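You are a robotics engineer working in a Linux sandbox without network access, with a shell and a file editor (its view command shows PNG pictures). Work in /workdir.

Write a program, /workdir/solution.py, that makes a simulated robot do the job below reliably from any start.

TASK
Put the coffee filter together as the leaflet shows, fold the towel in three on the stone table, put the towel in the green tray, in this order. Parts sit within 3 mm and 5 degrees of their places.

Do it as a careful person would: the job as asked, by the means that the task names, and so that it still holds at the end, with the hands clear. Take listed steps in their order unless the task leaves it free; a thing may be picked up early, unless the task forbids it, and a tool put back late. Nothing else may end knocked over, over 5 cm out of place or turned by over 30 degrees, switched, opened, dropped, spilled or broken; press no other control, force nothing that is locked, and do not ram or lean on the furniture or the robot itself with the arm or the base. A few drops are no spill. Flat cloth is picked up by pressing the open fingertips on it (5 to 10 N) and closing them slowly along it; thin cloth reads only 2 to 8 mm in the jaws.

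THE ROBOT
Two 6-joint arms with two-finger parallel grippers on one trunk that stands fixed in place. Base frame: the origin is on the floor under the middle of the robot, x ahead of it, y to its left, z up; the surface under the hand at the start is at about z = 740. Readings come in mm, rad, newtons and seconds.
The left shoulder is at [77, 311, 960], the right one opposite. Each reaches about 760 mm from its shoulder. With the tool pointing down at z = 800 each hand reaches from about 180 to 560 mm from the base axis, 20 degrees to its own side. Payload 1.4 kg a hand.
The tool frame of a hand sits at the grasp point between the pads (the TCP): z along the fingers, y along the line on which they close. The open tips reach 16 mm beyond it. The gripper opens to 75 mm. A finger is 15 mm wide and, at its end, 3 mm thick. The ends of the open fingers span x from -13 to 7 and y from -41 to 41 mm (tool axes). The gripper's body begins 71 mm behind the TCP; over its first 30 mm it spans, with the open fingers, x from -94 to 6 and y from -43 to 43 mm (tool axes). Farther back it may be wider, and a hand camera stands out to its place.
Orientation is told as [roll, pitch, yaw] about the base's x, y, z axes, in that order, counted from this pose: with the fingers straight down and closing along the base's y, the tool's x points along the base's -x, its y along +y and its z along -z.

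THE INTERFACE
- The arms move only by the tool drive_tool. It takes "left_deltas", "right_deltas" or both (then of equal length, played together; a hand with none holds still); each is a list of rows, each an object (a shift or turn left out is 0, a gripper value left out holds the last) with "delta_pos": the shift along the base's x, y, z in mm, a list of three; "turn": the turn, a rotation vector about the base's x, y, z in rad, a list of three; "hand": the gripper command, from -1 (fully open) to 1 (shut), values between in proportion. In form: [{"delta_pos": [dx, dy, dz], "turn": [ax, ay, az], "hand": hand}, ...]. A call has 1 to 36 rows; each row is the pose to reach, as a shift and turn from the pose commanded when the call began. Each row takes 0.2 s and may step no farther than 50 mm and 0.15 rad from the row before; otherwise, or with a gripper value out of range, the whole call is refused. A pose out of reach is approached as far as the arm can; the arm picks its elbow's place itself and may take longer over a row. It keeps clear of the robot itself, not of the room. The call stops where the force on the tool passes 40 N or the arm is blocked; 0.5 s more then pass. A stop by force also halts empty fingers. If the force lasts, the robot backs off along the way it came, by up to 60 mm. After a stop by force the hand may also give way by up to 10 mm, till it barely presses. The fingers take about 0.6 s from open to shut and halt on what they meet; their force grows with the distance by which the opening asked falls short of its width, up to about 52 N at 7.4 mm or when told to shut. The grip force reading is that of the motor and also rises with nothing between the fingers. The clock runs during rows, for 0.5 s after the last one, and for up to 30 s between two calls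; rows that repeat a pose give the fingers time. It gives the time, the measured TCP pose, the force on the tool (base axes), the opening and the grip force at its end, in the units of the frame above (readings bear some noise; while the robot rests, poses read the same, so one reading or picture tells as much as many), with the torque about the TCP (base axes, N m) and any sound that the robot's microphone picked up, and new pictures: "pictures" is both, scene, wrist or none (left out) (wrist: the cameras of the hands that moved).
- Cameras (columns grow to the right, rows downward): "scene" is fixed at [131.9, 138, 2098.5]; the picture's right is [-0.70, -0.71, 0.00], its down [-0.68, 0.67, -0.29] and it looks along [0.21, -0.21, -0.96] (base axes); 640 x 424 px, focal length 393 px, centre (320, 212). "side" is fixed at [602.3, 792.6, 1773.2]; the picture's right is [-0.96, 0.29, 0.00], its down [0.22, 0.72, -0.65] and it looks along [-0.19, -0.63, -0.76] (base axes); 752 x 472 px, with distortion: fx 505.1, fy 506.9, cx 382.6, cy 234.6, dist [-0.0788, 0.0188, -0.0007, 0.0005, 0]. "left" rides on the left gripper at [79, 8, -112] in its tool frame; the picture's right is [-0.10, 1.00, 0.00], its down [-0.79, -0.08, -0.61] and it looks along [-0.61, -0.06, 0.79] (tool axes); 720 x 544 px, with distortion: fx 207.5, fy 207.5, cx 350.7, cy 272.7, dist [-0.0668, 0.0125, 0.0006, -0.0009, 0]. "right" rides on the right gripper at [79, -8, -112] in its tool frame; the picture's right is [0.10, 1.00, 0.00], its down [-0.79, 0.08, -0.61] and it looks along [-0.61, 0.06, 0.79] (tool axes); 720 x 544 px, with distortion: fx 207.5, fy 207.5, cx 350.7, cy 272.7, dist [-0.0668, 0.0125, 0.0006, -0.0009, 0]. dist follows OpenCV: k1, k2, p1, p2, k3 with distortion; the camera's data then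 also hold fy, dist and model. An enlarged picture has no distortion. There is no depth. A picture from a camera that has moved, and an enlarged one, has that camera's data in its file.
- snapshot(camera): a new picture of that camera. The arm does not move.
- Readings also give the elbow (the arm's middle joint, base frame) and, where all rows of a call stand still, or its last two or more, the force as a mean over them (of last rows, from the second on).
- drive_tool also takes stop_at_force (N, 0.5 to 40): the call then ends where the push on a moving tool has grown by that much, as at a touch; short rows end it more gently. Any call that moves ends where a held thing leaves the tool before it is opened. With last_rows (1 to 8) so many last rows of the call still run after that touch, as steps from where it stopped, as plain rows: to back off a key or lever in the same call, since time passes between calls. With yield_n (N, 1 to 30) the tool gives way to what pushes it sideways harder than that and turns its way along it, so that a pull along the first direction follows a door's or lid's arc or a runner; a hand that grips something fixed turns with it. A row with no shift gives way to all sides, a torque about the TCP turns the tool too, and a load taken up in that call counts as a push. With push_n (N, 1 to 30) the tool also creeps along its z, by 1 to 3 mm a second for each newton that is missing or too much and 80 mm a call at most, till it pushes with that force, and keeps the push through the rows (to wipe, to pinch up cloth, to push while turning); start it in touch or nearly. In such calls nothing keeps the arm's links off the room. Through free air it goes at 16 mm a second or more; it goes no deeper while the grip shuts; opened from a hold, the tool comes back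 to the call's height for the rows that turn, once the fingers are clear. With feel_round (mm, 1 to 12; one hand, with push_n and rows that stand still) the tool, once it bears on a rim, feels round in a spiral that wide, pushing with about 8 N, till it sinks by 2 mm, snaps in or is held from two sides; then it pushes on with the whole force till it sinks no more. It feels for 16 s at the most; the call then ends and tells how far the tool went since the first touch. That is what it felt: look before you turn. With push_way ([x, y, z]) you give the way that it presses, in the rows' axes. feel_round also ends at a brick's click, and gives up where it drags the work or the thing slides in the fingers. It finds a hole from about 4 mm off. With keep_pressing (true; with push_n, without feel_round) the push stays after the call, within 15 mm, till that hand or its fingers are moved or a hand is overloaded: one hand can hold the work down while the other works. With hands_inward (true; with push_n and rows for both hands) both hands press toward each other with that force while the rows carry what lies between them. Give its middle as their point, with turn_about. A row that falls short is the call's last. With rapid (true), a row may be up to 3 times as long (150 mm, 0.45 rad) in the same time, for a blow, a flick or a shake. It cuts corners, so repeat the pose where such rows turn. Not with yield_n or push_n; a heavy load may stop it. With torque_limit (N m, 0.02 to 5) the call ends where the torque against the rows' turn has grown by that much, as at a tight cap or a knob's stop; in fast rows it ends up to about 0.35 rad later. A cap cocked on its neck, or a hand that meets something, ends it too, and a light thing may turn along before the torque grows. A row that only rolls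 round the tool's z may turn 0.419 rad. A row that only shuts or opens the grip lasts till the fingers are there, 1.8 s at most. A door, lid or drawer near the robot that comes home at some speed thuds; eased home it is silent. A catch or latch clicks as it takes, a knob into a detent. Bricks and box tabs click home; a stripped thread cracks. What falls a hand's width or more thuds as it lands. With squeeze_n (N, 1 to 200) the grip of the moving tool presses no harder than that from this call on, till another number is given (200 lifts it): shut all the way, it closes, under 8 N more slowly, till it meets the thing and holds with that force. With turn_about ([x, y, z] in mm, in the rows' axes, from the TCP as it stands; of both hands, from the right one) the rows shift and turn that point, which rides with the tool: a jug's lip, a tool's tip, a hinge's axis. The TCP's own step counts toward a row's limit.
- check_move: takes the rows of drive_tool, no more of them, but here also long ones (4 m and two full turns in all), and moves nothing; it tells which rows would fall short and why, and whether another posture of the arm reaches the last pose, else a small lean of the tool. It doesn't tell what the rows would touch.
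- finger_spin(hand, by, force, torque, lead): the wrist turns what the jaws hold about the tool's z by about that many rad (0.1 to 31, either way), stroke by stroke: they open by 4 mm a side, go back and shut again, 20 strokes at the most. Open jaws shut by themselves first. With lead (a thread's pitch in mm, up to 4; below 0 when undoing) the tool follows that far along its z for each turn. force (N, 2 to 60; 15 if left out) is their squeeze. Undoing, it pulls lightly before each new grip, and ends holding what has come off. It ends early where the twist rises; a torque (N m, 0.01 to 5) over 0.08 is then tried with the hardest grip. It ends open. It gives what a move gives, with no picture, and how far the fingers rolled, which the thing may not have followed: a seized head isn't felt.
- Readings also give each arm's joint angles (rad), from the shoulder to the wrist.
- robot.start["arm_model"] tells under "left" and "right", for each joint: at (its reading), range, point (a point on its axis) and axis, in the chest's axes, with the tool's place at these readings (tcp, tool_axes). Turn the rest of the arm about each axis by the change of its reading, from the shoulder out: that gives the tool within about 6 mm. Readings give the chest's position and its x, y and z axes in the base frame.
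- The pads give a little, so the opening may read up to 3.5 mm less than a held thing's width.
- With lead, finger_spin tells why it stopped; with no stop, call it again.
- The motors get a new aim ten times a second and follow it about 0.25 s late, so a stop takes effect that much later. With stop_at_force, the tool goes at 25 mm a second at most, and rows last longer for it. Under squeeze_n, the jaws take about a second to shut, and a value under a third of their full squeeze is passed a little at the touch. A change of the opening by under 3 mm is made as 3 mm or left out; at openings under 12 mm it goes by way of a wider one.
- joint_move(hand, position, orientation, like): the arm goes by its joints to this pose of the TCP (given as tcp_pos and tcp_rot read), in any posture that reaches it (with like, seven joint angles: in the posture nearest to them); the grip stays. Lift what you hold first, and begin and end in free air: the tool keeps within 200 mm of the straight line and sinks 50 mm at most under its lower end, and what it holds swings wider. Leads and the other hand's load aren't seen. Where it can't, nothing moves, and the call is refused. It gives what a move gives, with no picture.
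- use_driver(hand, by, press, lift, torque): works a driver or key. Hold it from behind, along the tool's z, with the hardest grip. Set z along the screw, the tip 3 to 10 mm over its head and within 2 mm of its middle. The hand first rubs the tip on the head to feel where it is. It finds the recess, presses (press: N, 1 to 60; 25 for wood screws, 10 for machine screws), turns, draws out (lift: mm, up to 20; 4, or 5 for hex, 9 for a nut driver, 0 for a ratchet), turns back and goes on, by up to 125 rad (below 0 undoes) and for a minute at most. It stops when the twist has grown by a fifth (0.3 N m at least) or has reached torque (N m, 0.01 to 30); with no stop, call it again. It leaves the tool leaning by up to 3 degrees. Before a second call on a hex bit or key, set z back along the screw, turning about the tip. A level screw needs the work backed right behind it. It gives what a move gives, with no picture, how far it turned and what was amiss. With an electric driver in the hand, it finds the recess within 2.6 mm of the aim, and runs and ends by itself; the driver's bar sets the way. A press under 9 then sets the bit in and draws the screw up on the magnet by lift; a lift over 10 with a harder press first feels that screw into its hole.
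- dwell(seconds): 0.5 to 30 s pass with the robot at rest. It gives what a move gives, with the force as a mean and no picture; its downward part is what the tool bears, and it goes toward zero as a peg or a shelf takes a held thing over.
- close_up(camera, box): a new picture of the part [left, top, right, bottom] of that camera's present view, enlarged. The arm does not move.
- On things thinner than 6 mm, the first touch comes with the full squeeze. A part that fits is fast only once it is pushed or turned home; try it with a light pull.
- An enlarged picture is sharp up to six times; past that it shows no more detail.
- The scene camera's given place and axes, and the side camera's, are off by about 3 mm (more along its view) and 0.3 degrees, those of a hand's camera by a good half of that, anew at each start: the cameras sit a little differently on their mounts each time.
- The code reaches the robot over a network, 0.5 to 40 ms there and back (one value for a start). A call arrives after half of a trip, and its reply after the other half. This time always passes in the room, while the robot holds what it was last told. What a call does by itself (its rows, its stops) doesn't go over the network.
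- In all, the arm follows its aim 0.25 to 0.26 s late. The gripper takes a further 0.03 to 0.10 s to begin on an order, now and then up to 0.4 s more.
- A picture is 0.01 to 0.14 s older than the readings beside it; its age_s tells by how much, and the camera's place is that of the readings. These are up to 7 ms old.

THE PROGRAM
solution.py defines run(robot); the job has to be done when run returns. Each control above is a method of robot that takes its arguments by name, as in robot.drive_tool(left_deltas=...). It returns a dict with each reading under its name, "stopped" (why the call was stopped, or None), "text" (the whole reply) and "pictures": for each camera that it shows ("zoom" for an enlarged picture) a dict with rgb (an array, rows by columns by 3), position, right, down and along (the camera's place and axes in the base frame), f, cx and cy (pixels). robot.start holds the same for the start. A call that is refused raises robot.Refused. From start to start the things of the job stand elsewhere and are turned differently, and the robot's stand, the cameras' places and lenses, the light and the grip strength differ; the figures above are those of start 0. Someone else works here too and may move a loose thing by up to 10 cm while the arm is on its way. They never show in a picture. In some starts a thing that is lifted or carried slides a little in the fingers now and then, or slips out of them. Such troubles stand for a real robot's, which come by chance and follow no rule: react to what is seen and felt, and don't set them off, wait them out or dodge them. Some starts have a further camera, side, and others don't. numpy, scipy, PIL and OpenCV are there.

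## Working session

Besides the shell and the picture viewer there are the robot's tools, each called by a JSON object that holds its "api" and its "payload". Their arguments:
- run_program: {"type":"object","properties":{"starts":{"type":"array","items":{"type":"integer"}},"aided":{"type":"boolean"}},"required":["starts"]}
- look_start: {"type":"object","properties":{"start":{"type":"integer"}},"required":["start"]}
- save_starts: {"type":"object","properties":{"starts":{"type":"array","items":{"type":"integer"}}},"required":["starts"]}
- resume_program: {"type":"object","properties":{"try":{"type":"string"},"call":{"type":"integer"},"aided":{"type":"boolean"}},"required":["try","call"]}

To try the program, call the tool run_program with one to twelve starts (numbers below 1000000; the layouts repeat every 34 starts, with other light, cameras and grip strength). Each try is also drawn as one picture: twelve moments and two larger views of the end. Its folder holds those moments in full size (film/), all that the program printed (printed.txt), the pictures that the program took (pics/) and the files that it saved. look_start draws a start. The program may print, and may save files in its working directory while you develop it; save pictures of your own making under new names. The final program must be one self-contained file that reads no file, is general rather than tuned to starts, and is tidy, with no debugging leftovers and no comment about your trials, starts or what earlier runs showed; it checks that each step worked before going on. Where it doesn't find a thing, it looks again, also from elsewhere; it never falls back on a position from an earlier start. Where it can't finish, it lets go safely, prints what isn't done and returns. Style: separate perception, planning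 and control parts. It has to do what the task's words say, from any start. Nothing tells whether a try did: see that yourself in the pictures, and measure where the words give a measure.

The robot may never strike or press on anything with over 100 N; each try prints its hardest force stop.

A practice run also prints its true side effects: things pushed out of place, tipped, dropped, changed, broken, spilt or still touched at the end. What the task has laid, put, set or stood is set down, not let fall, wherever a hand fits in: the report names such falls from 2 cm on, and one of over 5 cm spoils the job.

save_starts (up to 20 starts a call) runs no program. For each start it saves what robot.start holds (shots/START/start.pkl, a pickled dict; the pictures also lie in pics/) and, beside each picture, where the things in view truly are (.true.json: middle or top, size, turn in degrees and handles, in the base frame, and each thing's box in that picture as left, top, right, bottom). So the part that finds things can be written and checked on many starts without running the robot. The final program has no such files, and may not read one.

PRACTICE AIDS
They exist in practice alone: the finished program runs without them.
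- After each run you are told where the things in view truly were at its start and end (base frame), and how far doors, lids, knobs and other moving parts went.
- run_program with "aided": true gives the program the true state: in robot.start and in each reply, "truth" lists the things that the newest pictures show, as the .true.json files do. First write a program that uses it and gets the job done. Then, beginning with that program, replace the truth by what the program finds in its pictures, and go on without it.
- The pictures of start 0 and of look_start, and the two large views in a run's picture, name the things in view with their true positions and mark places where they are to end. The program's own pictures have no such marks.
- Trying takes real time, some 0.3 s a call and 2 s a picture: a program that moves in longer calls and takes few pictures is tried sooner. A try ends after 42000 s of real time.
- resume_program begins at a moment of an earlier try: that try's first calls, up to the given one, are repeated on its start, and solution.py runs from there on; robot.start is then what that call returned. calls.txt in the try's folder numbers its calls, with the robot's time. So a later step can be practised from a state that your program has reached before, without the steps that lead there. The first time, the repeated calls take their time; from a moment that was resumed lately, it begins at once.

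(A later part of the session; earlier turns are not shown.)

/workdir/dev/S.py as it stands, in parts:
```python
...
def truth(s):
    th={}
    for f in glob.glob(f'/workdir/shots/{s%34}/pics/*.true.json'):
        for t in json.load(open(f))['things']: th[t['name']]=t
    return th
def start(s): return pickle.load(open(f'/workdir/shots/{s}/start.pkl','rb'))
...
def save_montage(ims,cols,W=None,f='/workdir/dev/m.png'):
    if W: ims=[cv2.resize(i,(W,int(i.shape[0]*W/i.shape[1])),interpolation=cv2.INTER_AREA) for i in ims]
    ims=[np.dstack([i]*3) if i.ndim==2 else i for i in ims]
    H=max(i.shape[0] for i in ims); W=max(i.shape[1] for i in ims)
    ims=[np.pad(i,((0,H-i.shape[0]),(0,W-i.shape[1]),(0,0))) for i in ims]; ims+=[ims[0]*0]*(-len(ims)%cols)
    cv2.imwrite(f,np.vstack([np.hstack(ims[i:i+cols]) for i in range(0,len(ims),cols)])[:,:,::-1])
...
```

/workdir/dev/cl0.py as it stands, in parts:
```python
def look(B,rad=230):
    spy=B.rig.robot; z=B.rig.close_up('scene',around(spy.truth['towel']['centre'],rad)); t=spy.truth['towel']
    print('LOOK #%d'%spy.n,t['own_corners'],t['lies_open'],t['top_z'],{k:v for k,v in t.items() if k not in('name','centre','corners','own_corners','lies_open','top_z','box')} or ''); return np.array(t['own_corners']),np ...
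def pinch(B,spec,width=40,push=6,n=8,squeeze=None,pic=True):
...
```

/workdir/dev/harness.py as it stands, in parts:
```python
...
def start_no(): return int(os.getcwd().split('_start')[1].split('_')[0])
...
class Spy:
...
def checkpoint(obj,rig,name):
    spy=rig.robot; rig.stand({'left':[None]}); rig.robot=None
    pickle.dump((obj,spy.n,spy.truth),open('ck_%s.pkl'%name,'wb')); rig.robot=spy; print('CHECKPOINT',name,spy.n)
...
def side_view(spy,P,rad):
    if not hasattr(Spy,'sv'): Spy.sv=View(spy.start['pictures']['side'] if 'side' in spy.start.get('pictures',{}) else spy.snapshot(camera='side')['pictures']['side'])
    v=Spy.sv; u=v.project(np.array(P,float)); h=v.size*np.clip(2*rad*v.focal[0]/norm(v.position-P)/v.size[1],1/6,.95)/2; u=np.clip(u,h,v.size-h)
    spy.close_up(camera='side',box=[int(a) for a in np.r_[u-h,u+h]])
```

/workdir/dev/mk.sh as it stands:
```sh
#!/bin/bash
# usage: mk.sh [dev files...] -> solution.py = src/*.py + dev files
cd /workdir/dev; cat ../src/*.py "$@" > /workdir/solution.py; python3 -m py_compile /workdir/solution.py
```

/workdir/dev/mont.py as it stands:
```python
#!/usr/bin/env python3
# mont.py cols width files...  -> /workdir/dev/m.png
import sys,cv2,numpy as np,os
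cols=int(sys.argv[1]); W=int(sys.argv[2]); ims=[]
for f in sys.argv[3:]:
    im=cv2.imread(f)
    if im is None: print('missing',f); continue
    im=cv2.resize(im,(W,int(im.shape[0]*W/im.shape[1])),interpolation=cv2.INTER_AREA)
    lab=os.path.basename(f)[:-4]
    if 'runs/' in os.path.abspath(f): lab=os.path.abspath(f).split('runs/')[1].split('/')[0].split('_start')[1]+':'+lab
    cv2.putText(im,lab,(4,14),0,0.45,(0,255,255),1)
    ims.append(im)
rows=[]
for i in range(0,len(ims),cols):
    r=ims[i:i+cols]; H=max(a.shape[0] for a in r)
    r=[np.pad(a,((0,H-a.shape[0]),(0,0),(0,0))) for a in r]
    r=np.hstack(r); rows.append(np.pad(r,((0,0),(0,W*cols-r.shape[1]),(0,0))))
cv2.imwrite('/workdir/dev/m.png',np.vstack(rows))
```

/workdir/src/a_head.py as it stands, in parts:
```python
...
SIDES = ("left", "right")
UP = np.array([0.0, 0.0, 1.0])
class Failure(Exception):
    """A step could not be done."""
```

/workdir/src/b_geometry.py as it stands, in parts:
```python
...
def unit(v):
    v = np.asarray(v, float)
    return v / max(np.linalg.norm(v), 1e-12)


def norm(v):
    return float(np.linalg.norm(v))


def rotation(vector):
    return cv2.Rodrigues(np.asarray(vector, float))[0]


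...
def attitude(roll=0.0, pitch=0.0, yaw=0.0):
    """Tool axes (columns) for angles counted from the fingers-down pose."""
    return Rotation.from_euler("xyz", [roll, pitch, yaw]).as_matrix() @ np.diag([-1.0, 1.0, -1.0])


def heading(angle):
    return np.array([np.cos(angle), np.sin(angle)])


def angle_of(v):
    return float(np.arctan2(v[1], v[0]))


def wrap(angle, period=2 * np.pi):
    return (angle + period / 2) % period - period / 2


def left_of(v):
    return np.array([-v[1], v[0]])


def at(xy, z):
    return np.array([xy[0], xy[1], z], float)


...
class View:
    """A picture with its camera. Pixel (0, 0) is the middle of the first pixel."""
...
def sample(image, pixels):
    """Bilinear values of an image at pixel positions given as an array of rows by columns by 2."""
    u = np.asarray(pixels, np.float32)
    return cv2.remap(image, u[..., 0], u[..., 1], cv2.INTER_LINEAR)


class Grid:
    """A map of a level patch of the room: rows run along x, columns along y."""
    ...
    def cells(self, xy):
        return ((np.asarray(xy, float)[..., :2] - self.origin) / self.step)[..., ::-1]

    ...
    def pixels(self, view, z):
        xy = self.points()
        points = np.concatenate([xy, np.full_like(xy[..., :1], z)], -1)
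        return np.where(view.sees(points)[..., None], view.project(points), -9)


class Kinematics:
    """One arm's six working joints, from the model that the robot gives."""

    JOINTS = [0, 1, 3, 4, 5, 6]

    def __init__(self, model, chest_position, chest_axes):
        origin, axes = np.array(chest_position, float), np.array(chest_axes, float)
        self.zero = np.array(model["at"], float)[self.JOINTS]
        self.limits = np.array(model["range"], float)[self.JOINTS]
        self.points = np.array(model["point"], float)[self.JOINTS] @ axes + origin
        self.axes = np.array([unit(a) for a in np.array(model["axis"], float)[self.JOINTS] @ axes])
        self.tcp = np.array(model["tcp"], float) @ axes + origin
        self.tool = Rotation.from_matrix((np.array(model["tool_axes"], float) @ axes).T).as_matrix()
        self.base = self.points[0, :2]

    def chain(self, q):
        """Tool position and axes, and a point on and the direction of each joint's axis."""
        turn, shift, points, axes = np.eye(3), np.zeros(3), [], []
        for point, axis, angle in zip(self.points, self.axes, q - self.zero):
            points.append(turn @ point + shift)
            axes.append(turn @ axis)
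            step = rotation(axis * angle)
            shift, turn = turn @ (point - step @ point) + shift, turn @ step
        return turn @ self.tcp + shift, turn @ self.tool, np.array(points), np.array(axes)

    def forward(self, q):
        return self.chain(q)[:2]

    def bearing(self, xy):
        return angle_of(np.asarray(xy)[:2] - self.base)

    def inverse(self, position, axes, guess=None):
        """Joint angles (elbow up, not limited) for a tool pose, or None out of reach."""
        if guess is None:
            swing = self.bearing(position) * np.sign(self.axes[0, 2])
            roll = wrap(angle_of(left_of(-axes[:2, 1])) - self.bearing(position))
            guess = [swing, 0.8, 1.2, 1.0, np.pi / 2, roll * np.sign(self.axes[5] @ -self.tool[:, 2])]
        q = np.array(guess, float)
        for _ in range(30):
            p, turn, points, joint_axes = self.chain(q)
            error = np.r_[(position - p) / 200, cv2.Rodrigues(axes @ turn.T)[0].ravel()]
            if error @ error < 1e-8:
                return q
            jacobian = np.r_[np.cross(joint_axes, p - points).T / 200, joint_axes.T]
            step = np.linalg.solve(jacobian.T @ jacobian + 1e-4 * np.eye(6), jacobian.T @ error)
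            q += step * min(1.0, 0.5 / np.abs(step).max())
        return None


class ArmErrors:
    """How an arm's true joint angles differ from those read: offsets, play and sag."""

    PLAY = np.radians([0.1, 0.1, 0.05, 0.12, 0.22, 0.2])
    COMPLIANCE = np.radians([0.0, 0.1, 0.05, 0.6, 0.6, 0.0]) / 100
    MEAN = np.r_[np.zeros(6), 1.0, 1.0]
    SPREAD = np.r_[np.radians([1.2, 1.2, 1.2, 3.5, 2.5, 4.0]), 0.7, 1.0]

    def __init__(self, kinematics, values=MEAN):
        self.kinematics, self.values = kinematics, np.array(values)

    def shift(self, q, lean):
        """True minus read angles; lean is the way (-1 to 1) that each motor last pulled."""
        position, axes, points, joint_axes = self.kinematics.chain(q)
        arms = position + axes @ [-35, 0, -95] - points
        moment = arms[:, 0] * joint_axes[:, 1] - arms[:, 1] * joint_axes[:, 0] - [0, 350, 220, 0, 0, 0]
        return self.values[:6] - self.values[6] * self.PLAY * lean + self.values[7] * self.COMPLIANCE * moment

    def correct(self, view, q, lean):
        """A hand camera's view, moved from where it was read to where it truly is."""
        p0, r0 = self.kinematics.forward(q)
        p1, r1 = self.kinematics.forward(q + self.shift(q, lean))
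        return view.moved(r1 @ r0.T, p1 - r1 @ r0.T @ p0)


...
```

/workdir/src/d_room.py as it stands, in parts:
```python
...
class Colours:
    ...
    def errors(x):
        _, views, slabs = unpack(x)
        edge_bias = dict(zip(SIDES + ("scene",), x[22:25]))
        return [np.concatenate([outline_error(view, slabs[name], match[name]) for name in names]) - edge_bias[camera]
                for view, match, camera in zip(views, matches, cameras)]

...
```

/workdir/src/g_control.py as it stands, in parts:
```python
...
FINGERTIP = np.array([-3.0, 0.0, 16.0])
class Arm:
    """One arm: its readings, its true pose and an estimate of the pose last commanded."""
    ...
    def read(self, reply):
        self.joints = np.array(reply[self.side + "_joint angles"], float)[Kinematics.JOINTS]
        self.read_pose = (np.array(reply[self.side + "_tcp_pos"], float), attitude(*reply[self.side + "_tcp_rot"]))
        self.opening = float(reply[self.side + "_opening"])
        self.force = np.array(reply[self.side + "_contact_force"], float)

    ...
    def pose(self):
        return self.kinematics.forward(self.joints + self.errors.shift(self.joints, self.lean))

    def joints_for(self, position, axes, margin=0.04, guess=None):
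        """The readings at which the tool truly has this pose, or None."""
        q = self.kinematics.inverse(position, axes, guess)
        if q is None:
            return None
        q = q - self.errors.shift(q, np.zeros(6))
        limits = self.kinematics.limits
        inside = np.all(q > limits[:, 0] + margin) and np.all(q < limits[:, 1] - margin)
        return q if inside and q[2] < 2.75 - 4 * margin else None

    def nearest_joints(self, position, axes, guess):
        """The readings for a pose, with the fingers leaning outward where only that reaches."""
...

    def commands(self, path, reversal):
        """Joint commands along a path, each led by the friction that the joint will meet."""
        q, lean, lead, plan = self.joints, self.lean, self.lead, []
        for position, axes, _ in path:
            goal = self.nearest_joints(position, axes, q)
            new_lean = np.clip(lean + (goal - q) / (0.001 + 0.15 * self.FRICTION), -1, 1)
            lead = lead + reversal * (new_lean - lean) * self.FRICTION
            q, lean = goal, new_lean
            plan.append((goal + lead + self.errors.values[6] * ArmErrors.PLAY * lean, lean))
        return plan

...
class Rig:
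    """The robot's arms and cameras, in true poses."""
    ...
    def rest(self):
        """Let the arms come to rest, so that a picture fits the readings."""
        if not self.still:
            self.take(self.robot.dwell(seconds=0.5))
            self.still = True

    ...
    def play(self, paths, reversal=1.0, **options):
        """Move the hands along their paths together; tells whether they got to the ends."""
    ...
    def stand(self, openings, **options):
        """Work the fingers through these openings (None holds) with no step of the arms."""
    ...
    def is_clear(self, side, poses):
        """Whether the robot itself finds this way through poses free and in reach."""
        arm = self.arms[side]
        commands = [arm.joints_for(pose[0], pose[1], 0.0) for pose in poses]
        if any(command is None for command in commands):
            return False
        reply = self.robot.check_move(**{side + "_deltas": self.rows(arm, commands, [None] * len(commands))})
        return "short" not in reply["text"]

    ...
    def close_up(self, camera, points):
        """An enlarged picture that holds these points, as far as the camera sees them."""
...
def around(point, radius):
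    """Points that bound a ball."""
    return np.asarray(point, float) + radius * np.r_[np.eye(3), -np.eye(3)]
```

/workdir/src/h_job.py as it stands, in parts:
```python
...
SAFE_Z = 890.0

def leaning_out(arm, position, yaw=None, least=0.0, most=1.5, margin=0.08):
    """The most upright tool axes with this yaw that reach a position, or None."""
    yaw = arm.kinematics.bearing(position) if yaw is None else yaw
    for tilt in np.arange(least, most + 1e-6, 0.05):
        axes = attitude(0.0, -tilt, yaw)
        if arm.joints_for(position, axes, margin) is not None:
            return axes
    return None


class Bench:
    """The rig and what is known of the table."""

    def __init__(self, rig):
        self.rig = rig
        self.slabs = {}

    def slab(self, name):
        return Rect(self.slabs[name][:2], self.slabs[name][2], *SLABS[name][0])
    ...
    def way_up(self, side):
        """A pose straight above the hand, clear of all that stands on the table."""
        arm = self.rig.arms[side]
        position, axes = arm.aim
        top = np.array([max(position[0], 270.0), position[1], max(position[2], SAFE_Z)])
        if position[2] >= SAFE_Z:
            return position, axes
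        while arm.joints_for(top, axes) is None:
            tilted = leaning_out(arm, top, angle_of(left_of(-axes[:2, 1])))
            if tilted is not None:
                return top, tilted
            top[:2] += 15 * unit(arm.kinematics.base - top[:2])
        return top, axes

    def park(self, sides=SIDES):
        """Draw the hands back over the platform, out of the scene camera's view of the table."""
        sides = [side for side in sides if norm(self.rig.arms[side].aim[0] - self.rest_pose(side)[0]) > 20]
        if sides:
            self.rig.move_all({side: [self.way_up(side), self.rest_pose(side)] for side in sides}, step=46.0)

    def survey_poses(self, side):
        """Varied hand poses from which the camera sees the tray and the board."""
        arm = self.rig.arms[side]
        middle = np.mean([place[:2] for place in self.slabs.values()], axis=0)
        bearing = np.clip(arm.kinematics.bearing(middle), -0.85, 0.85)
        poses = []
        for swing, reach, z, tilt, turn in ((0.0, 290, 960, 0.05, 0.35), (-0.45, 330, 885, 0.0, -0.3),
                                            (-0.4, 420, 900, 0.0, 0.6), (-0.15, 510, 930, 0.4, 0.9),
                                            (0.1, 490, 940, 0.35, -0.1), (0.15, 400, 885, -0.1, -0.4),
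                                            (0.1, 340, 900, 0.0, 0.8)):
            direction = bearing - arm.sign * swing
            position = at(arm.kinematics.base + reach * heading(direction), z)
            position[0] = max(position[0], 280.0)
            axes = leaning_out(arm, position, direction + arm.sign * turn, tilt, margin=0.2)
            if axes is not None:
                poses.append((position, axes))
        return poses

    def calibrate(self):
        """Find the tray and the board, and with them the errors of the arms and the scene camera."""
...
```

```bash
cd /workdir; for s in 10 23; do grep -E "CAL|LOOK|CHECK|above|tips|^\[\[" runs/010_start$s/log.txt; grep -A12 LOOK runs/010_start$s/log.txt | grep '^#' | cut -c1-220; done; ls runs/010_start10/pics | tail -12; python3 dev/mont.py 4 480 $(for s in 10 23; do ls runs/010_start$s/pics/*left.png | tail -1;  ls runs/010_start$s/pics/*zoom.png | tail -3; done)
```

```text
CAL {'scene': (174, 0.13), 'right': (727, 0.39), 'left': (770, 0.34)} [-0.3 -0.3  1.2  1.2  0.6  0.7  0.8  1.4] [ 0.3  0.1  0.6  0.7 -0.2  1.   0.5  1.3] [-5.  1.] [-10.3   1.7]
CHECKPOINT cal 48
LOOK #50 [[490.0, -137.0, 741.0], [479.0, -233.0, 741.0], [466.0, -190.0, 757.0], [443.0, 1.0, 741.0]] 0.18 806.0 
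  above (array([ 0.8, -1.3, -1.4]), array([-0.2, -0.6, -0.1]))
  tips [ 2.5 -5.4  2. ]
[[457.0, -75.0, 817.0], [460.0, -126.0, 748.0], [474.0, -125.0, 974.0], [449.0, -91.0, 1153.0]]
[[471.0, -88.0, 809.0], [433.0, -113.0, 741.0], [450.0, -150.0, 969.0], [449.0, -101.0, 1147.0]]
[[472.0, -120.0, 813.0], [427.0, -125.0, 741.0], [404.0, -144.0, 969.0], [444.0, -112.0, 1147.0]]
CHECKPOINT hang 66
#51 t=60/76 l[14] [442.2, -20.3, 811.3] F[4.6, -4.1, -1.7] op 40.0 
#52 t=62/79 l[4] [450.5, -33.0, 773.0] F[-4.4, 3.3, 0.5] op 40.0 
#53 t=63/82 l[1] [448.0, -27.1, 766.1] F[6.0, -4.5, -1.5] op 40.0 
#54 t=67/104 l[12] [449.2, -31.5, 761.6] F[3.7, -3.3, 9.4] op 2.6 {'push_n': 6, 'squeeze_n': 15, 'pictures': 'wrist'}
#55 t=68/107 l[2] [447.4, -27.2, 832.7] F[2.5, -0.5, -1.1] op 2.6 
#56 t=71/113 l[9] [431.3, -95.3, 1184.9] F[0.2, -0.4, -1.2] op 2.6 
#57 t=73/118 l[8] [428.7, -103.2, 1182.5] F[-2.5, 4.9, -3.8] op 2.6 
#58 t=74/121 l[3] [428.5, -99.5, 1181.9] F[-1.5, 5.0, -3.6] op 2.6 
#60 t=76/126 l[7] [437.3, -95.8, 1185.9] F[-3.1, 2.8, -4.1] op 2.6 
CAL {'scene': (193, 0.21), 'left': (663, 0.79), 'right': (728, 0.76)} [-2.2  0.8  1.   5.1  0.7  4.5  1.2  1.7] [ 0.9 -0.8  2.4 -2.3 -0.1  5.1  0.3  1.3] [-3.7  4.2] [-10.8   3.6]
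CHECKPOINT cal 48
LOOK #50 [[475.0, -23.0, 741.0], [427.0, -109.0, 741.0], [452.0, -87.0, 771.0], [406.0, 109.0, 741.0]] 0.2 806.0 
  above (array([-0.3,  1.6,  0.9]), array([ 0.7,  0.1, -0.1]))
  tips [-0.5  1.2 -3. ]
[[447.0, 59.0, 778.0], [507.0, -30.0, 741.0], [393.0, -11.0, 1012.0], [437.0, 21.0, 1121.0]]
[[443.0, 56.0, 781.0], [443.0, -78.0, 741.0], [404.0, 26.0, 1007.0], [443.0, 14.0, 1125.0]]
[[480.0, -23.0, 782.0], [389.0, -62.0, 741.0], [402.0, 37.0, 1012.0], [430.0, -16.0, 1122.0]]
CHECKPOINT hang 65
#51 t=59/69 l[12] [423.1, 61.7, 821.4] F[-1.0, -0.4, 1.2] op 40.1 
#52 t=60/71 l[4] [425.0, 63.2, 771.4] F[-0.3, 1.0, 1.1] op 40.1 
#53 t=65/86 l[12] [425.1, 62.2, 759.4] F[-3.8, 2.3, 5.8] op 1.9 {'push_n': 6, 'squeeze_n': 15, 'pictures': 'wrist'}
#54 t=66/89 l[2] [427.3, 61.8, 839.9] F[1.1, -0.9, -1.8] op 1.9 
#55 t=68/97 l[9] [434.8, -13.6, 1204.2] F[-0.7, 1.6, 0.0] op 1.9 
#56 t=70/102 l[6] [421.2, -14.8, 1190.6] F[-2.8, 4.5, -5.0] op 1.9 
#57 t=71/105 l[3] [421.7, -12.1, 1190.9] F[-1.4, 3.6, -4.2] op 1.9 
#59 t=73/110 l[8] [438.7, -12.9, 1201.9] F[-2.9, 1.7, -1.4] op 1.9 
#60 t=74/112 l[3] [434.4, -12.1, 1198.4] F[-3.0, 1.8, -1.6] op 1.9 
054_right.json
054_right.png
059_zoom.json
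059_zoom.png
064_left.json
064_left.png
071_zoom.json
071_zoom.png
074_zoom.json
074_zoom.png
078_zoom.json
078_zoom.png
```

View /workdir/dev/m.png

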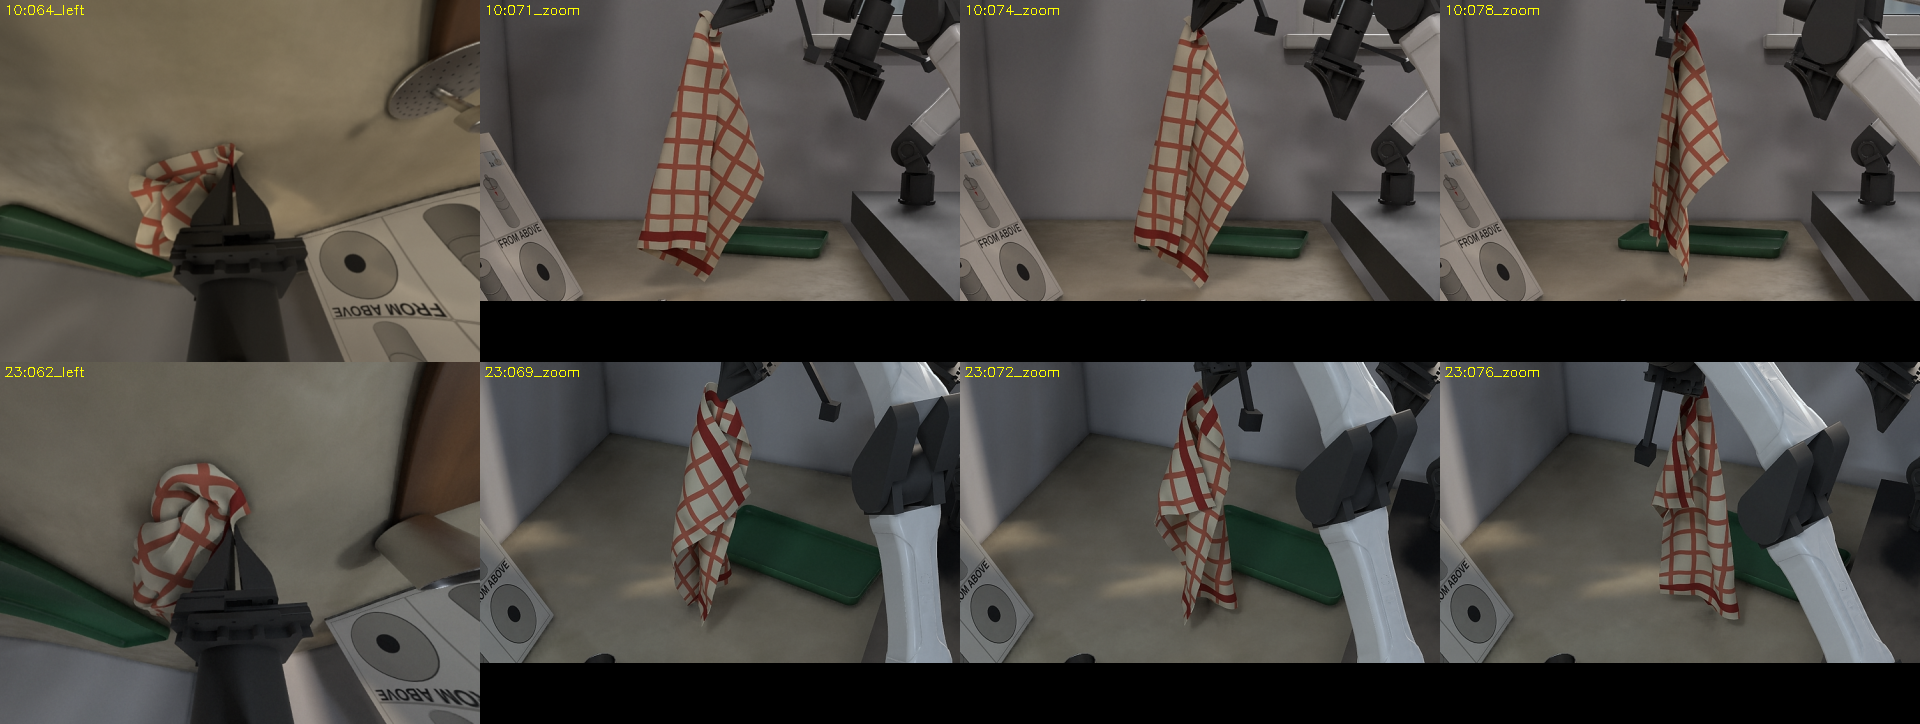

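```bash
cd /workdir/dev
cat > v1.py <<'E'
from S import *
ims=[]
for s in range(34):
    t=truth(s); C=np.array(t['towel']['own_corners']); print(s,[int(norm(C[i]-C[j])) for i,j in((0,1),(1,2),(2,3),(3,0))],end=' | ')
for s in (0,1,3,5,7,10,14,18,21,26,32,33):
    v=View(start(s)['pictures']['scene']); g=Grid((450,-80),560,2.4); im=sample(v.rgb,g.pixels(v,740)).copy()
    for h in (1,-1):
        for r in (455,600): cv2.circle(im,tuple(int(a) for a in g.cells((60,300*h))),int(r/g.step),(255,255,0) if h>0 else (0,255,255),1)
    im=im[::-1,::-1].copy(); cv2.putText(im,str(s),(5,20),0,.7,(255,0,0),2); ims.append(im)
save_montage(ims,4)
E
python3 v1.py
```

```text
0 [101, 58, 149, 109] | 1 [93, 48, 167, 149] | 2 [105, 55, 187, 122] | 3 [99, 57, 182, 136] | 4 [92, 39, 176, 165] | 5 [77, 54, 258, 214] | 6 [116, 52, 189, 164] | 7 [104, 22, 180, 124] | 8 [89, 6, 167, 161] | 9 [95, 58, 193, 185] | 10 [96, 47, 193, 145] | 11 [98, 20, 208, 133] | 12 [107, 45, 192, 124] | 13 [93, 48, 184, 128] | 14 [102, 54, 212, 140] | 15 [115, 46, 219, 144] | 16 [98, 24, 214, 173] | 17 [92, 54, 201, 145] | 18 [92, 32, 148, 126] | 19 [101, 23, 172, 122] | 20 [92, 37, 210, 134] | 21 [109, 37, 225, 154] | 22 [75, 53, 150, 119] | 23 [98, 44, 203, 148] | 24 [94, 37, 176, 142] | 25 [104, 36, 192, 111] | 26 [95, 11, 218, 142] | 27 [92, 37, 185, 113] | 28 [94, 57, 176, 177] | 29 [85, 54, 211, 180] | 30 [105, 38, 212, 158] | 31 [74, 50, 196, 157] | 32 [87, 35, 169, 139] | 33 [89, 24, 171, 152] | 
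```

View /workdir/dev/m.png

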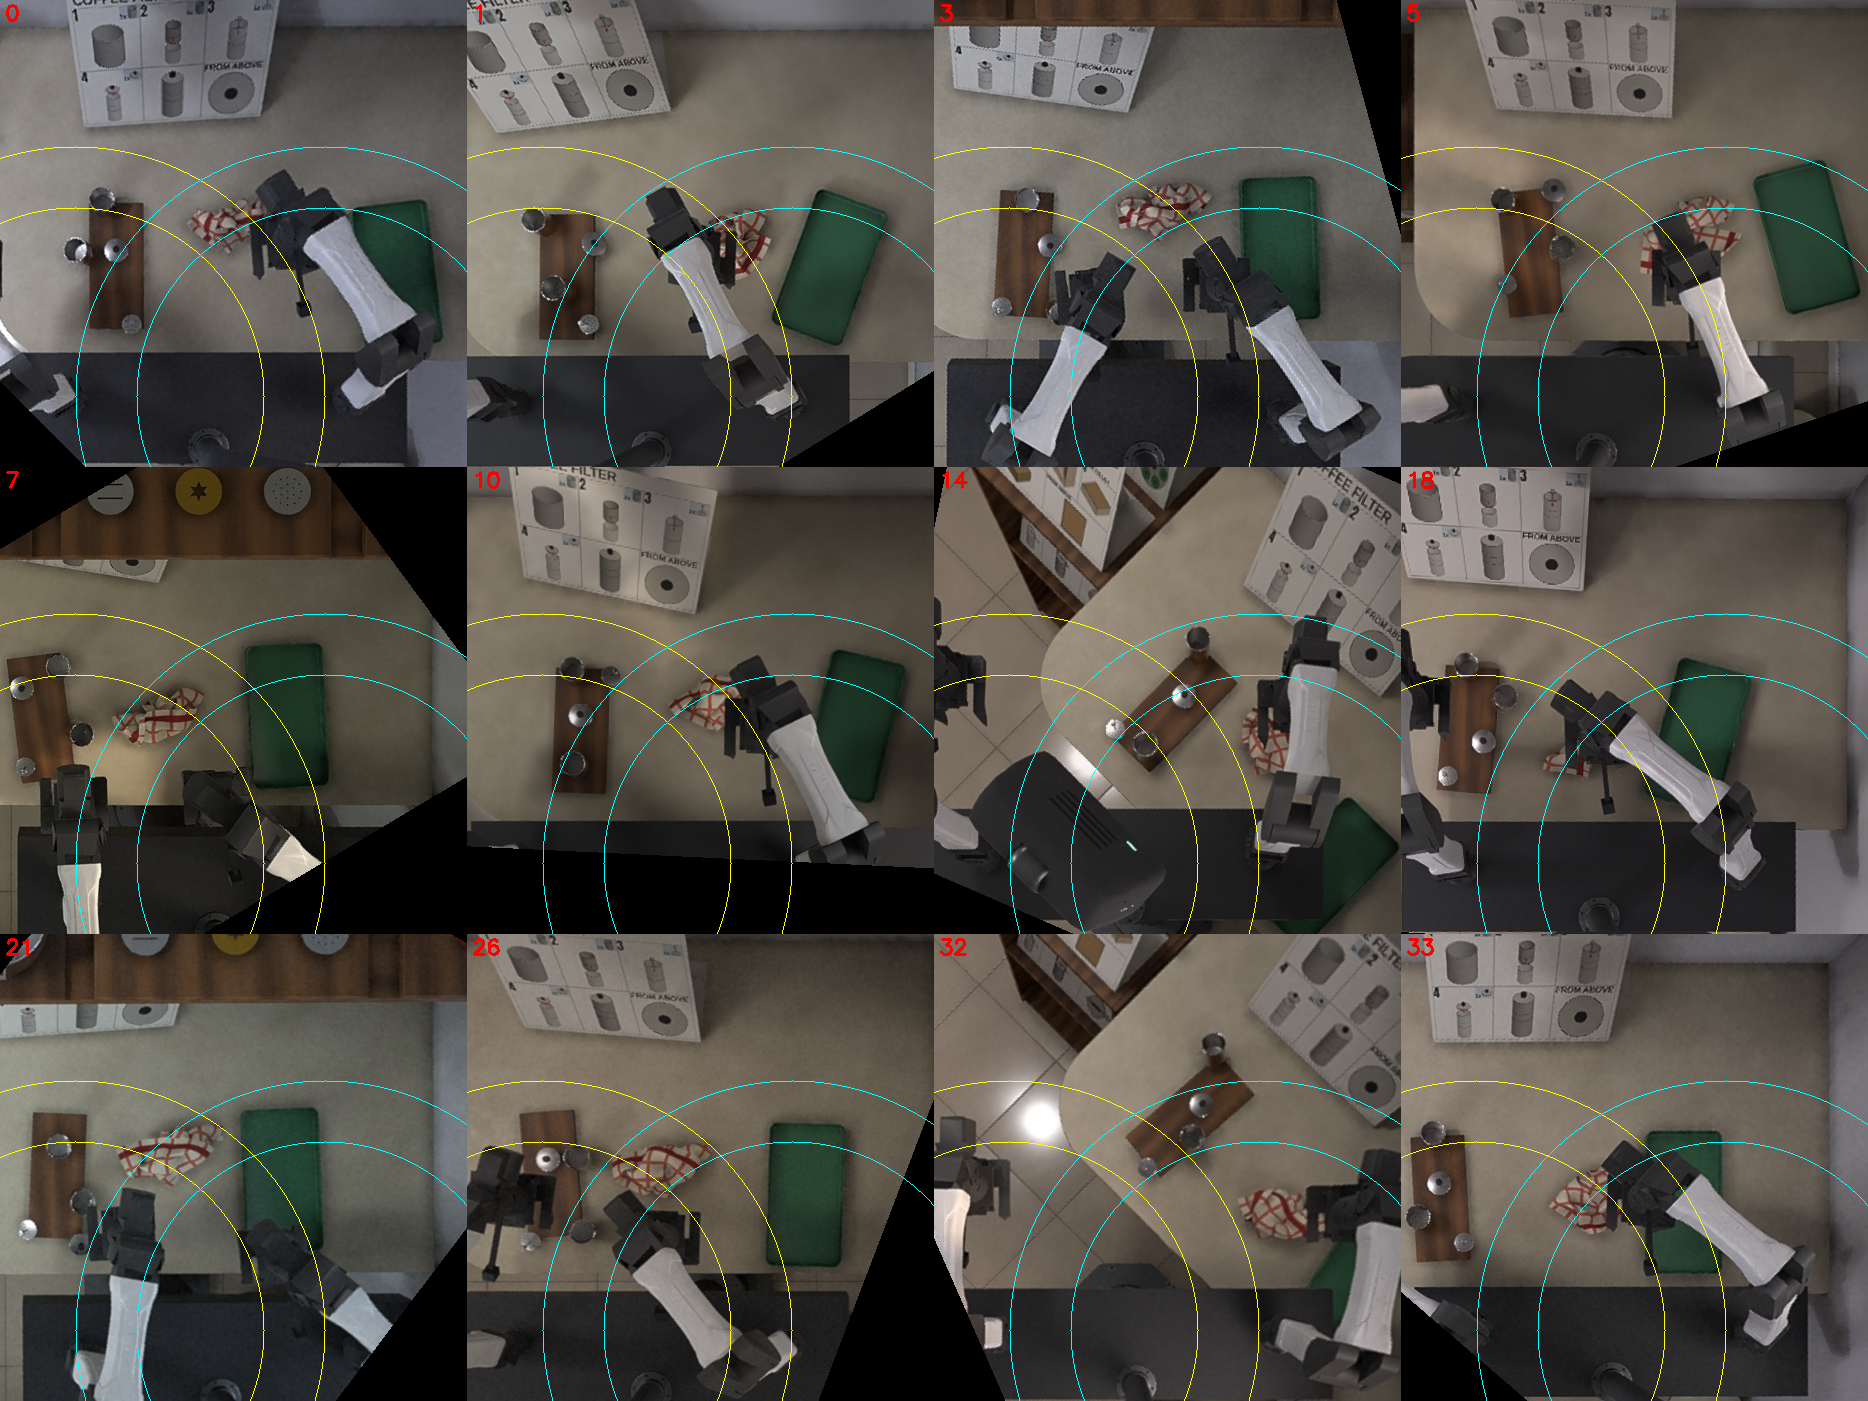

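```bash
cd /workdir; python3 - <<'E'
s=open('src/b_geometry.py').read()
a=s.index('class Kinematics:'); b=s.index('class ArmErrors:')
s=s[:a]+'''class Kinematics:
    """One arm's six working joints (swing, three hinges, wrist yaw, roll), from the robot's model."""

    JOINTS = [0, 1, 3, 4, 5, 6]

    def __init__(self, model, chest_position, chest_axes):
        origin, axes = np.array(chest_position, float), np.array(chest_axes, float)
        self.zero = np.array(model["at"], float)[self.JOINTS]
        self.limits = np.array(model["range"], float)[self.JOINTS]
        self.points = np.array(model["point"], float)[self.JOINTS] @ axes + origin
        self.axes = np.array([unit(a) for a in np.array(model["axis"], float)[self.JOINTS] @ axes])
        self.tcp = np.array(model["tcp"], float) @ axes + origin
        self.tool = Rotation.from_matrix((np.array(model["tool_axes"], float) @ axes).T).as_matrix()
        self.base = self.points[0, :2]
        wrist = self.points[5] + self.axes[5] * ((self.points[4] - self.points[5]) @ self.axes[5])
        self.wrist = (wrist - self.tcp) @ self.tool
        self.shoulder = np.array([norm(self.points[1, :2] - self.base), self.points[1, 2]])
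        self.links = np.linalg.norm(np.diff(np.r_[self.points[1:4], [wrist]], axis=0), axis=1)
        self.shape_zero = self.shape(self.tcp, self.tool)
        self.signs = np.sign([wrap(self.shape(*self.forward(self.zero + step)) - self.shape_zero)[i]
                              for i, step in enumerate(0.05 * np.eye(6))])

    def chain(self, q):
        """Tool position and axes, and a point on and the direction of each joint's axis."""
        turn, shift, points, axes = np.eye(3), np.zeros(3), [], []
        for point, axis, angle in zip(self.points, self.axes, q - self.zero):
            points.append(turn @ point + shift)
            axes.append(turn @ axis)
            step = rotation(axis * angle)
            shift, turn = turn @ (point - step @ point) + shift, turn @ step
        return turn @ self.tcp + shift, turn @ self.tool, np.array(points), np.array(axes)

    def forward(self, q):
        return self.chain(q)[:2]

    def bearing(self, xy):
        return angle_of(np.asarray(xy)[..., :2] - self.base)

    def shape(self, position, axes):
        """The angles from link to link for tool poses, elbow up; not a number out of reach."""
        wrist = position + axes @ self.wrist
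        swing = self.bearing(wrist)
        outward, fingers = at(heading(swing), 0), axes[..., 2]
        sideways = np.cross(UP, outward)
        hand = np.arctan2(np.sum(fingers * outward, -1), fingers[..., 2])
        upper, fore, last = self.links
        out = np.linalg.norm(wrist[..., :2] - self.base, axis=-1) - last * np.sin(hand) - self.shoulder[0]
        up = wrist[..., 2] - last * np.cos(hand) - self.shoulder[1]
        cosine = (out ** 2 + up ** 2 - upper ** 2 - fore ** 2) / (2 * upper * fore)
        elbow = np.arccos(np.where(abs(cosine) < 1, cosine, np.nan))
        shoulder = np.arctan2(out, up) - np.arctan2(fore * np.sin(elbow), upper + fore * np.cos(elbow))
        pivot = np.cross(sideways, fingers)
        return np.stack([swing, shoulder, elbow, hand - shoulder - elbow,
                         np.arcsin(np.clip(np.sum(fingers * sideways, -1), -1, 1)),
                         np.arctan2(np.sum(axes[..., 1] * pivot, -1), np.sum(axes[..., 0] * pivot, -1))], -1)

    def inverse(self, position, axes):
        """Joint angles for tool poses, within the joints' ranges or not."""
        middle = self.limits.mean(axis=1)
        return middle + wrap(self.zero + self.signs * (self.shape(position, axes) - self.shape_zero) - middle)


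'''+s[b:]
s=s.replace('''    """Tool axes (columns) for angles counted from the fingers-down pose."""
    return Rotation.from_euler("xyz", [roll, pitch, yaw]).as_matrix() @ np.diag([-1.0, 1.0, -1.0])''','''    """Tool axes (columns) for angles counted from the fingers-down pose."""
    angles = np.stack(np.broadcast_arrays(roll, pitch, yaw), -1).astype(float)
    turns = Rotation.from_euler("xyz", angles.reshape(-1, 3)).as_matrix()
    return turns.reshape(angles.shape[:-1] + (3, 3)) * [-1.0, 1.0, -1.0]


def yaw_of(axes):
    return angle_of(axes[:2, 1]) - np.pi / 2''')
s=s.replace("return np.array([np.cos(angle), np.sin(angle)])","return np.stack([np.cos(angle), np.sin(angle)], -1)")
s=s.replace("return float(np.arctan2(v[1], v[0]))","return np.arctan2(np.asarray(v)[..., 1], np.asarray(v)[..., 0])")
s=s.replace("return np.array([-v[1], v[0]])","return np.asarray(v)[..., 1::-1] * [-1, 1]")
s=s.replace("    return np.array([xy[0], xy[1], z], float)","    xy = np.asarray(xy, float)\n    return np.stack(np.broadcast_arrays(xy[..., 0], xy[..., 1], z), -1)")
s=s.replace('''        xy = self.points()
        points = np.concatenate([xy, np.full_like(xy[..., :1], z)], -1)
''','''        points = at(self.points(), z)
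''')
open('src/b_geometry.py','w').write(s)

s=open('src/g_control.py').read()
a=s.index('    def joints_for('); b=s.index('    def commands(')
s=s[:a]+'''    def reaches(self, position, axes, margin=0.08):
        """For each pose, whether all joints keep this margin to the ends of their ranges."""
        q = self.kinematics.inverse(position, axes) - self.errors.values[:6]
        low, high = self.kinematics.limits.T
        return np.all((q > low + margin) & (q < high - margin), axis=-1) & (q[..., 2] > 0.1 + 3 * margin)

    def joints_for(self, position, axes):
        """The readings for a true pose, with the fingers leaning outward where only that reaches."""
        hinge = at(-left_of(heading(self.kinematics.bearing(position))), 0)
        choices = Rotation.from_rotvec(np.arange(0.0, 1.0, 0.02)[:, None] * hinge).as_matrix() @ axes
        good = self.reaches(position, choices, 0.0)
        if not good.any():
            raise Failure(f"the {self.side} hand cannot reach {np.round(position).tolist()}")
        q = self.kinematics.inverse(position, choices[good.argmax()])
        return q - self.errors.shift(q, np.zeros(6))

    def least_tilt(self, point, yaw, own=np.zeros(3), margin=0.08):
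        """The least outward tilt at which the tool's point own reaches each point; inf if none does."""
        tilts = np.arange(0.0, 1.55, 0.05)
        axes = attitude(0.0, -tilts, np.asarray(yaw)[..., None])
        good = self.reaches(np.asarray(point)[..., None, :] - axes @ own, axes, margin)
        return np.where(good.any(-1), tilts[good.argmax(-1)], np.inf)

'''+s[b:]
s=s.replace("goal = self.nearest_joints(position, axes, q)","goal = self.joints_for(position, axes)")
s=s.replace('''        commands = [arm.joints_for(pose[0], pose[1], 0.0) for pose in poses]
        if any(command is None for command in commands):
            return False
''','''        if not all(arm.reaches(*pose[:2], 0.0) for pose in poses):
            return False
        commands = [arm.joints_for(*pose[:2]) for pose in poses]
''')
open('src/g_control.py','w').write(s)
E
cd dev; cat > t1.py <<'E'
from S import *
st=start(10); 
for h in SIDES:
    a=Arm(h,st); k=a.kinematics; print(k.signs,k.links,k.wrist,k.zero-k.inverse(k.tcp,k.tool),k.shape_zero)
    q=np.random.uniform([-1.5,0,.6,-1,.5,-2],[1.5,1.3,2.5,1.5,2.6,2],(300,6)); P=[k.forward(x) for x in q]
    q2=k.inverse(np.array([p[0] for p in P]),np.array([p[1] for p in P])); print(np.percentile(abs(q2-q),[50,90],axis=0).round(4).tolist())
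t=time.time()
for z in (742,800,900,1000,1100,1200): print(z,a.least_tilt(at(np.array([[60+r,-300] for r in range(150,760,50)]),z),0.,FINGERTIP))
print(time.time()-t)
E
python3 t1.py
```

```text
[-1.  1.  1.  1.  1.  1.] [263.99 252.24  74.04] [ -44.     -0.04 -166.3 ] [ 0.  0.  0.  0.  0. -0.] [ 0.54  0.09  1.35  1.7   0.01 -0.53]
[[0.0, 0.0, 0.0, 0.0, 0.0, 0.0], [0.0, 0.0001, 0.0001, 0.0001, 0.0001, 0.0001]]
[ 1.  1.  1.  1. -1. -1.] [264.04 252.24  74.07] [ -44.01    0.04 -166.3 ] [-0. -0.  0. -0. -0.  0.] [ 0.46  0.13  1.3   1.7   0.01 -0.45]
[[0.0, 0.0001, 0.0001, 0.0001, 0.0, 0.0001], [0.0001, 0.0004, 0.0004, 0.0003, 0.0001, 0.0002]]
742 [0.   0.   0.   0.   0.   0.   0.   0.05 0.25 0.45 0.65 0.85 1.2 ]
800 [0.   0.   0.   0.   0.   0.   0.   0.1  0.3  0.45 0.65 0.9  1.15]
900 [0.   0.   0.   0.   0.   0.   0.05 0.2  0.4  0.55 0.75 0.95 1.2 ]
1000 [0.1  0.05 0.05 0.05 0.1  0.2  0.3  0.4  0.55 0.75 0.9  1.1  1.35]
1100 [0.65 0.5  0.45 0.45 0.45 0.5  0.55 0.65 0.8  0.95 1.1  1.3   inf]
1200 [1.   0.85 0.8  0.75 0.75 0.8  0.85 0.95 1.1  1.2  1.35  inf  inf]
0.003886699676513672
```

```bash
cd /workdir; python3 - <<'E'
s=open('src/b_geometry.py').read()
s=s.replace("        self.signs = np.sign(","        self.straight_elbow = self.zero[2] - self.shape_zero[2]\n        self.signs = np.sign(")
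open('src/b_geometry.py','w').write(s)
s=open('src/g_control.py').read()
s=s.replace("""        return np.all((q > low + margin) & (q < high - margin), axis=-1) & (q[..., 2] > 0.1 + 3 * margin)
""","""        bent = q[..., 2] > self.kinematics.straight_elbow + 0.2 + 2.5 * margin
        return bent & np.all((q > low + margin) & (q < high - margin), axis=-1)
""")
open('src/g_control.py','w').write(s)
s=open('src/h_job.py').read()
a=s.index('def leaning_out'); b=s.index('class Bench')
s=s[:a]+s[b:]
a=s.index('        top = np.array([max(position[0], 270.0)'); b=s.index('    def park(')
s=s[:a]+'''        if position[2] >= SAFE_Z:
            return position, axes
        return np.array([max(position[0], 270.0), position[1], SAFE_Z]), axes

'''+s[b:]
s=s.replace('''            axes = leaning_out(arm, position, direction + arm.sign * turn, tilt, margin=0.2)
            if axes is not None:
                poses.append((position, axes))
''','''            yaw = direction + arm.sign * turn
            tilt = max(tilt, arm.least_tilt(position, yaw, margin=0.15))
            if tilt < 1.0:
                poses.append((position, attitude(0.0, -tilt, yaw)))
''')
open('src/h_job.py','w').write(s)
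E
cat > src/k_cloth.py <<'E'


# ======================================================================== control: cloth

class ClothHands:
    """Pinching and carrying cloth. Places are those of the fingertips."""

    def __init__(self, rig):
        self.rig = rig
        self.yaw = {}

    def tip(self, side):
        position, axes = self.rig.arms[side].pose
        return position + axes @ FINGERTIP

    def holds(self, side):
        return self.rig.arms[side].opening > 0.6

    def paths(self, ways, step, opening=None):
        """Tool paths that take the fingertips, in step with each other, through (point, yaw) goals."""
        arms = self.rig.arms
        states = {side: [np.r_[arms[side].aim[0] + arms[side].aim[1] @ FINGERTIP, yaw_of(arms[side].aim[1])]]
                  for side in ways}
        for goals in zip(*ways.values()):
            moves = {side: np.r_[point, yaw] - states[side][-1] for side, (point, yaw) in zip(ways, goals)}
            for move in moves.values():
                move[3] = wrap(move[3])
            count = int(np.ceil(max(max(norm(move[:3]) / step, abs(move[3]) / 0.12, 0.5) for move in moves.values())))
            for side, move in moves.items():
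                states[side] += [states[side][-1] + move * (i + 1) / count for i in range(count)]
        paths = {}
        for side, state in states.items():
            points, yaws = np.array(state)[1:, :3], np.array(state)[1:, 3]
            needed = np.minimum(arms[side].least_tilt(points, yaws, FINGERTIP), 1.3)
            rows = np.arange(len(needed))
            tilts = np.max(needed - 0.07 * abs(rows[:, None] - rows), axis=1)
            tilts[-1] = needed[-1]
            paths[side] = [(point - axes @ FINGERTIP, axes, opening)
                           for point, axes in zip(points, attitude(0.0, -tilts, yaws))]
        return paths

    def carry(self, ways, step=35.0, opening=None, **options):
        return self.rig.play(self.paths(ways, step, opening), **options)

    def settle(self, sides, tolerance=2.0, tries=1):
        self.rig.settle({side: self.rig.arms[side].aim for side in sides}, tolerance, tries)

    def pinch(self, spots, width=30.0, push=6.0, squeeze=15.0, rows=6, height=750.0):
        """Press the open fingertips on the cloth at (xy, yaw) and close them along it."""
        self.carry({side: [(at(xy, 870), yaw)] for side, (xy, yaw) in spots.items()}, 45.0, width)
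        self.carry({side: [(at(xy, height + 25), yaw)] for side, (xy, yaw) in spots.items()}, 35.0)
        self.carry({side: [(at(xy, height), yaw)] for side, (xy, yaw) in spots.items()}, 12.0)
        self.settle(spots)
        widths = [width] * 3 + list(np.linspace(width, 0, rows + 1)[1:])
        self.rig.stand({side: widths for side in spots}, push_n=push, push_way=[0, 0, -1], squeeze_n=squeeze)
        return [side for side in spots if self.holds(side)]

    def let_go(self, sides, width=30.0):
        self.rig.stand({side: [width] * 2 for side in sides})
        self.carry({side: [(self.tip(side) + rise * UP, yaw_of(self.rig.arms[side].aim[1])) for rise in (20, 110)]
                    for side in sides})
E
cat > dev/cl0.py <<'E'
def toff(B):
    T=B.rig.robot.truth; return at((B.slabs['tray'][:2]-T['green tray']['centre'][:2]+B.slabs['board'][:2]-T['coffee filter board']['centre'][:2])/2,0)
def look(B,rad=260,park=True,tag=''):
    if park: B.park()
    spy=B.rig.robot; z=B.rig.close_up('scene',around(spy.truth['towel']['centre'],rad)); t=spy.truth['towel']; C=np.array(t['own_corners'])
    print('LOOK #%d'%spy.n,tag,C.astype(int).tolist(),[int(norm(C[i]-C[i-1])) for i in range(4)],t['lies_open'],t['top_z'],{k:v for k,v in t.items() if k not in('name','centre','corners','own_corners','lies_open','top_z','box')} or '')
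    g=Grid((430,B.mid),300,1.25); im=sample(z.rgb,g.pixels(z,741))[::-1,::-1].copy(); cv2.putText(im,'%d #%d %s'%(start_no(),spy.n,tag),(5,20),0,.7,(255,255,0),2); cv2.imwrite('top_%03d.png'%spy.n,im[...,::-1])
    pickle.dump((z,t,B.slabs,toff(B)),open('look_%03d.pkl'%spy.n,'wb'))
    return C+toff(B),np.array(t['centre'])+toff(B)
def begin(robot):
    spy=Spy(robot); rig=Rig(spy); B=Bench(rig); s=start_no()
    mis,scene,shots=B.calibrate(); pickle.dump((scene,shots,spy.truth),open('cal.pkl','wb'))
    print('CAL',{k:(len(v),round(float(np.median(v)),2)) for k,v in mis.items()},*[np.r_[np.degrees(a.errors.values[:6]),a.errors.values[6:]] for a in rig.arms.values()],B.slabs['tray'][:2]-spy.truth['green tray']['centre'][:2],B.slabs['board'][:2]-spy.truth['coffee filter board']['centre'][:2])
    B.mid=(B.slabs['tray'][1]+90+B.slabs['board'][1]-65)/2
    checkpoint(B,rig,'cal'); return B
E
cat > dev/e6.py <<'E'
def inset(C,i,d=22):
    return (C[i]+unit(C[i-1]-C[i])*d*.7+unit(C[(i+1)%4]-C[i])*d*.7)[:2]
def run(robot):
    B=begin(robot); rig=B.rig; H=ClothHands(rig); yc=B.mid
    C,m=look(B); h='left' if C[3,1]>-40 else 'right'; arm=rig.arms[h]
    xy=C[3,:2]+unit((m-C[3])[:2])*20; yaw=arm.kinematics.bearing(xy)
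    print('held',H.pinch({h:(xy,yaw)}))
    y=yc+90*arm.sign
    H.carry({h:[(at(xy,820),yaw),([600,yc-30*arm.sign,1150],yaw),([600,yc-30*arm.sign,1150],yaw),([450,yc+20*arm.sign,1000],yaw),([340,y,820],yaw),([290,y,750],yaw)]})
    H.let_go([h]); 
    for pair in ((2,3),(0,1),(2,3)):
        C,m=look(B,tag='before %s'%(pair,))
        i,j=sorted(pair,key=lambda i:-C[i,1]); P={'left':inset(C,i),'right':inset(C,j)}
        if norm(P['left']-P['right'])<190: print('too near'); continue
        Y={h:0.6*rig.arms[h].kinematics.bearing(P[h]) for h in SIDES}
        if max(rig.arms[h].least_tilt(at(P[h],742),Y[h],FINGERTIP) for h in SIDES)>.7: print('too far'); continue
        print('held',H.pinch({h:(P[h],Y[h]) for h in SIDES}))
        W=lambda x,z:{h:([x,yc+rig.arms[h].sign*105,z],Y[h]) for h in SIDES}
        seq=[{h:(at(P[h],800),Y[h]) for h in SIDES},W(500,1000),W(600,1120)]
        H.carry({h:[w[h] for w in seq] for h in SIDES}); rig.rest(); side_view(rig.robot,[600,yc,950],260)
        seq=[W(500,1050),W(380,900),W(310,780),W(280,748)]
        H.carry({h:[w[h] for w in seq] for h in SIDES})
        H.let_go(SIDES)
    look(B,tag='end')
    checkpoint(B,rig,'flat')
E
dev/mk.sh harness.py cl0.py e6.py; echo ok
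```

```text
ok
```

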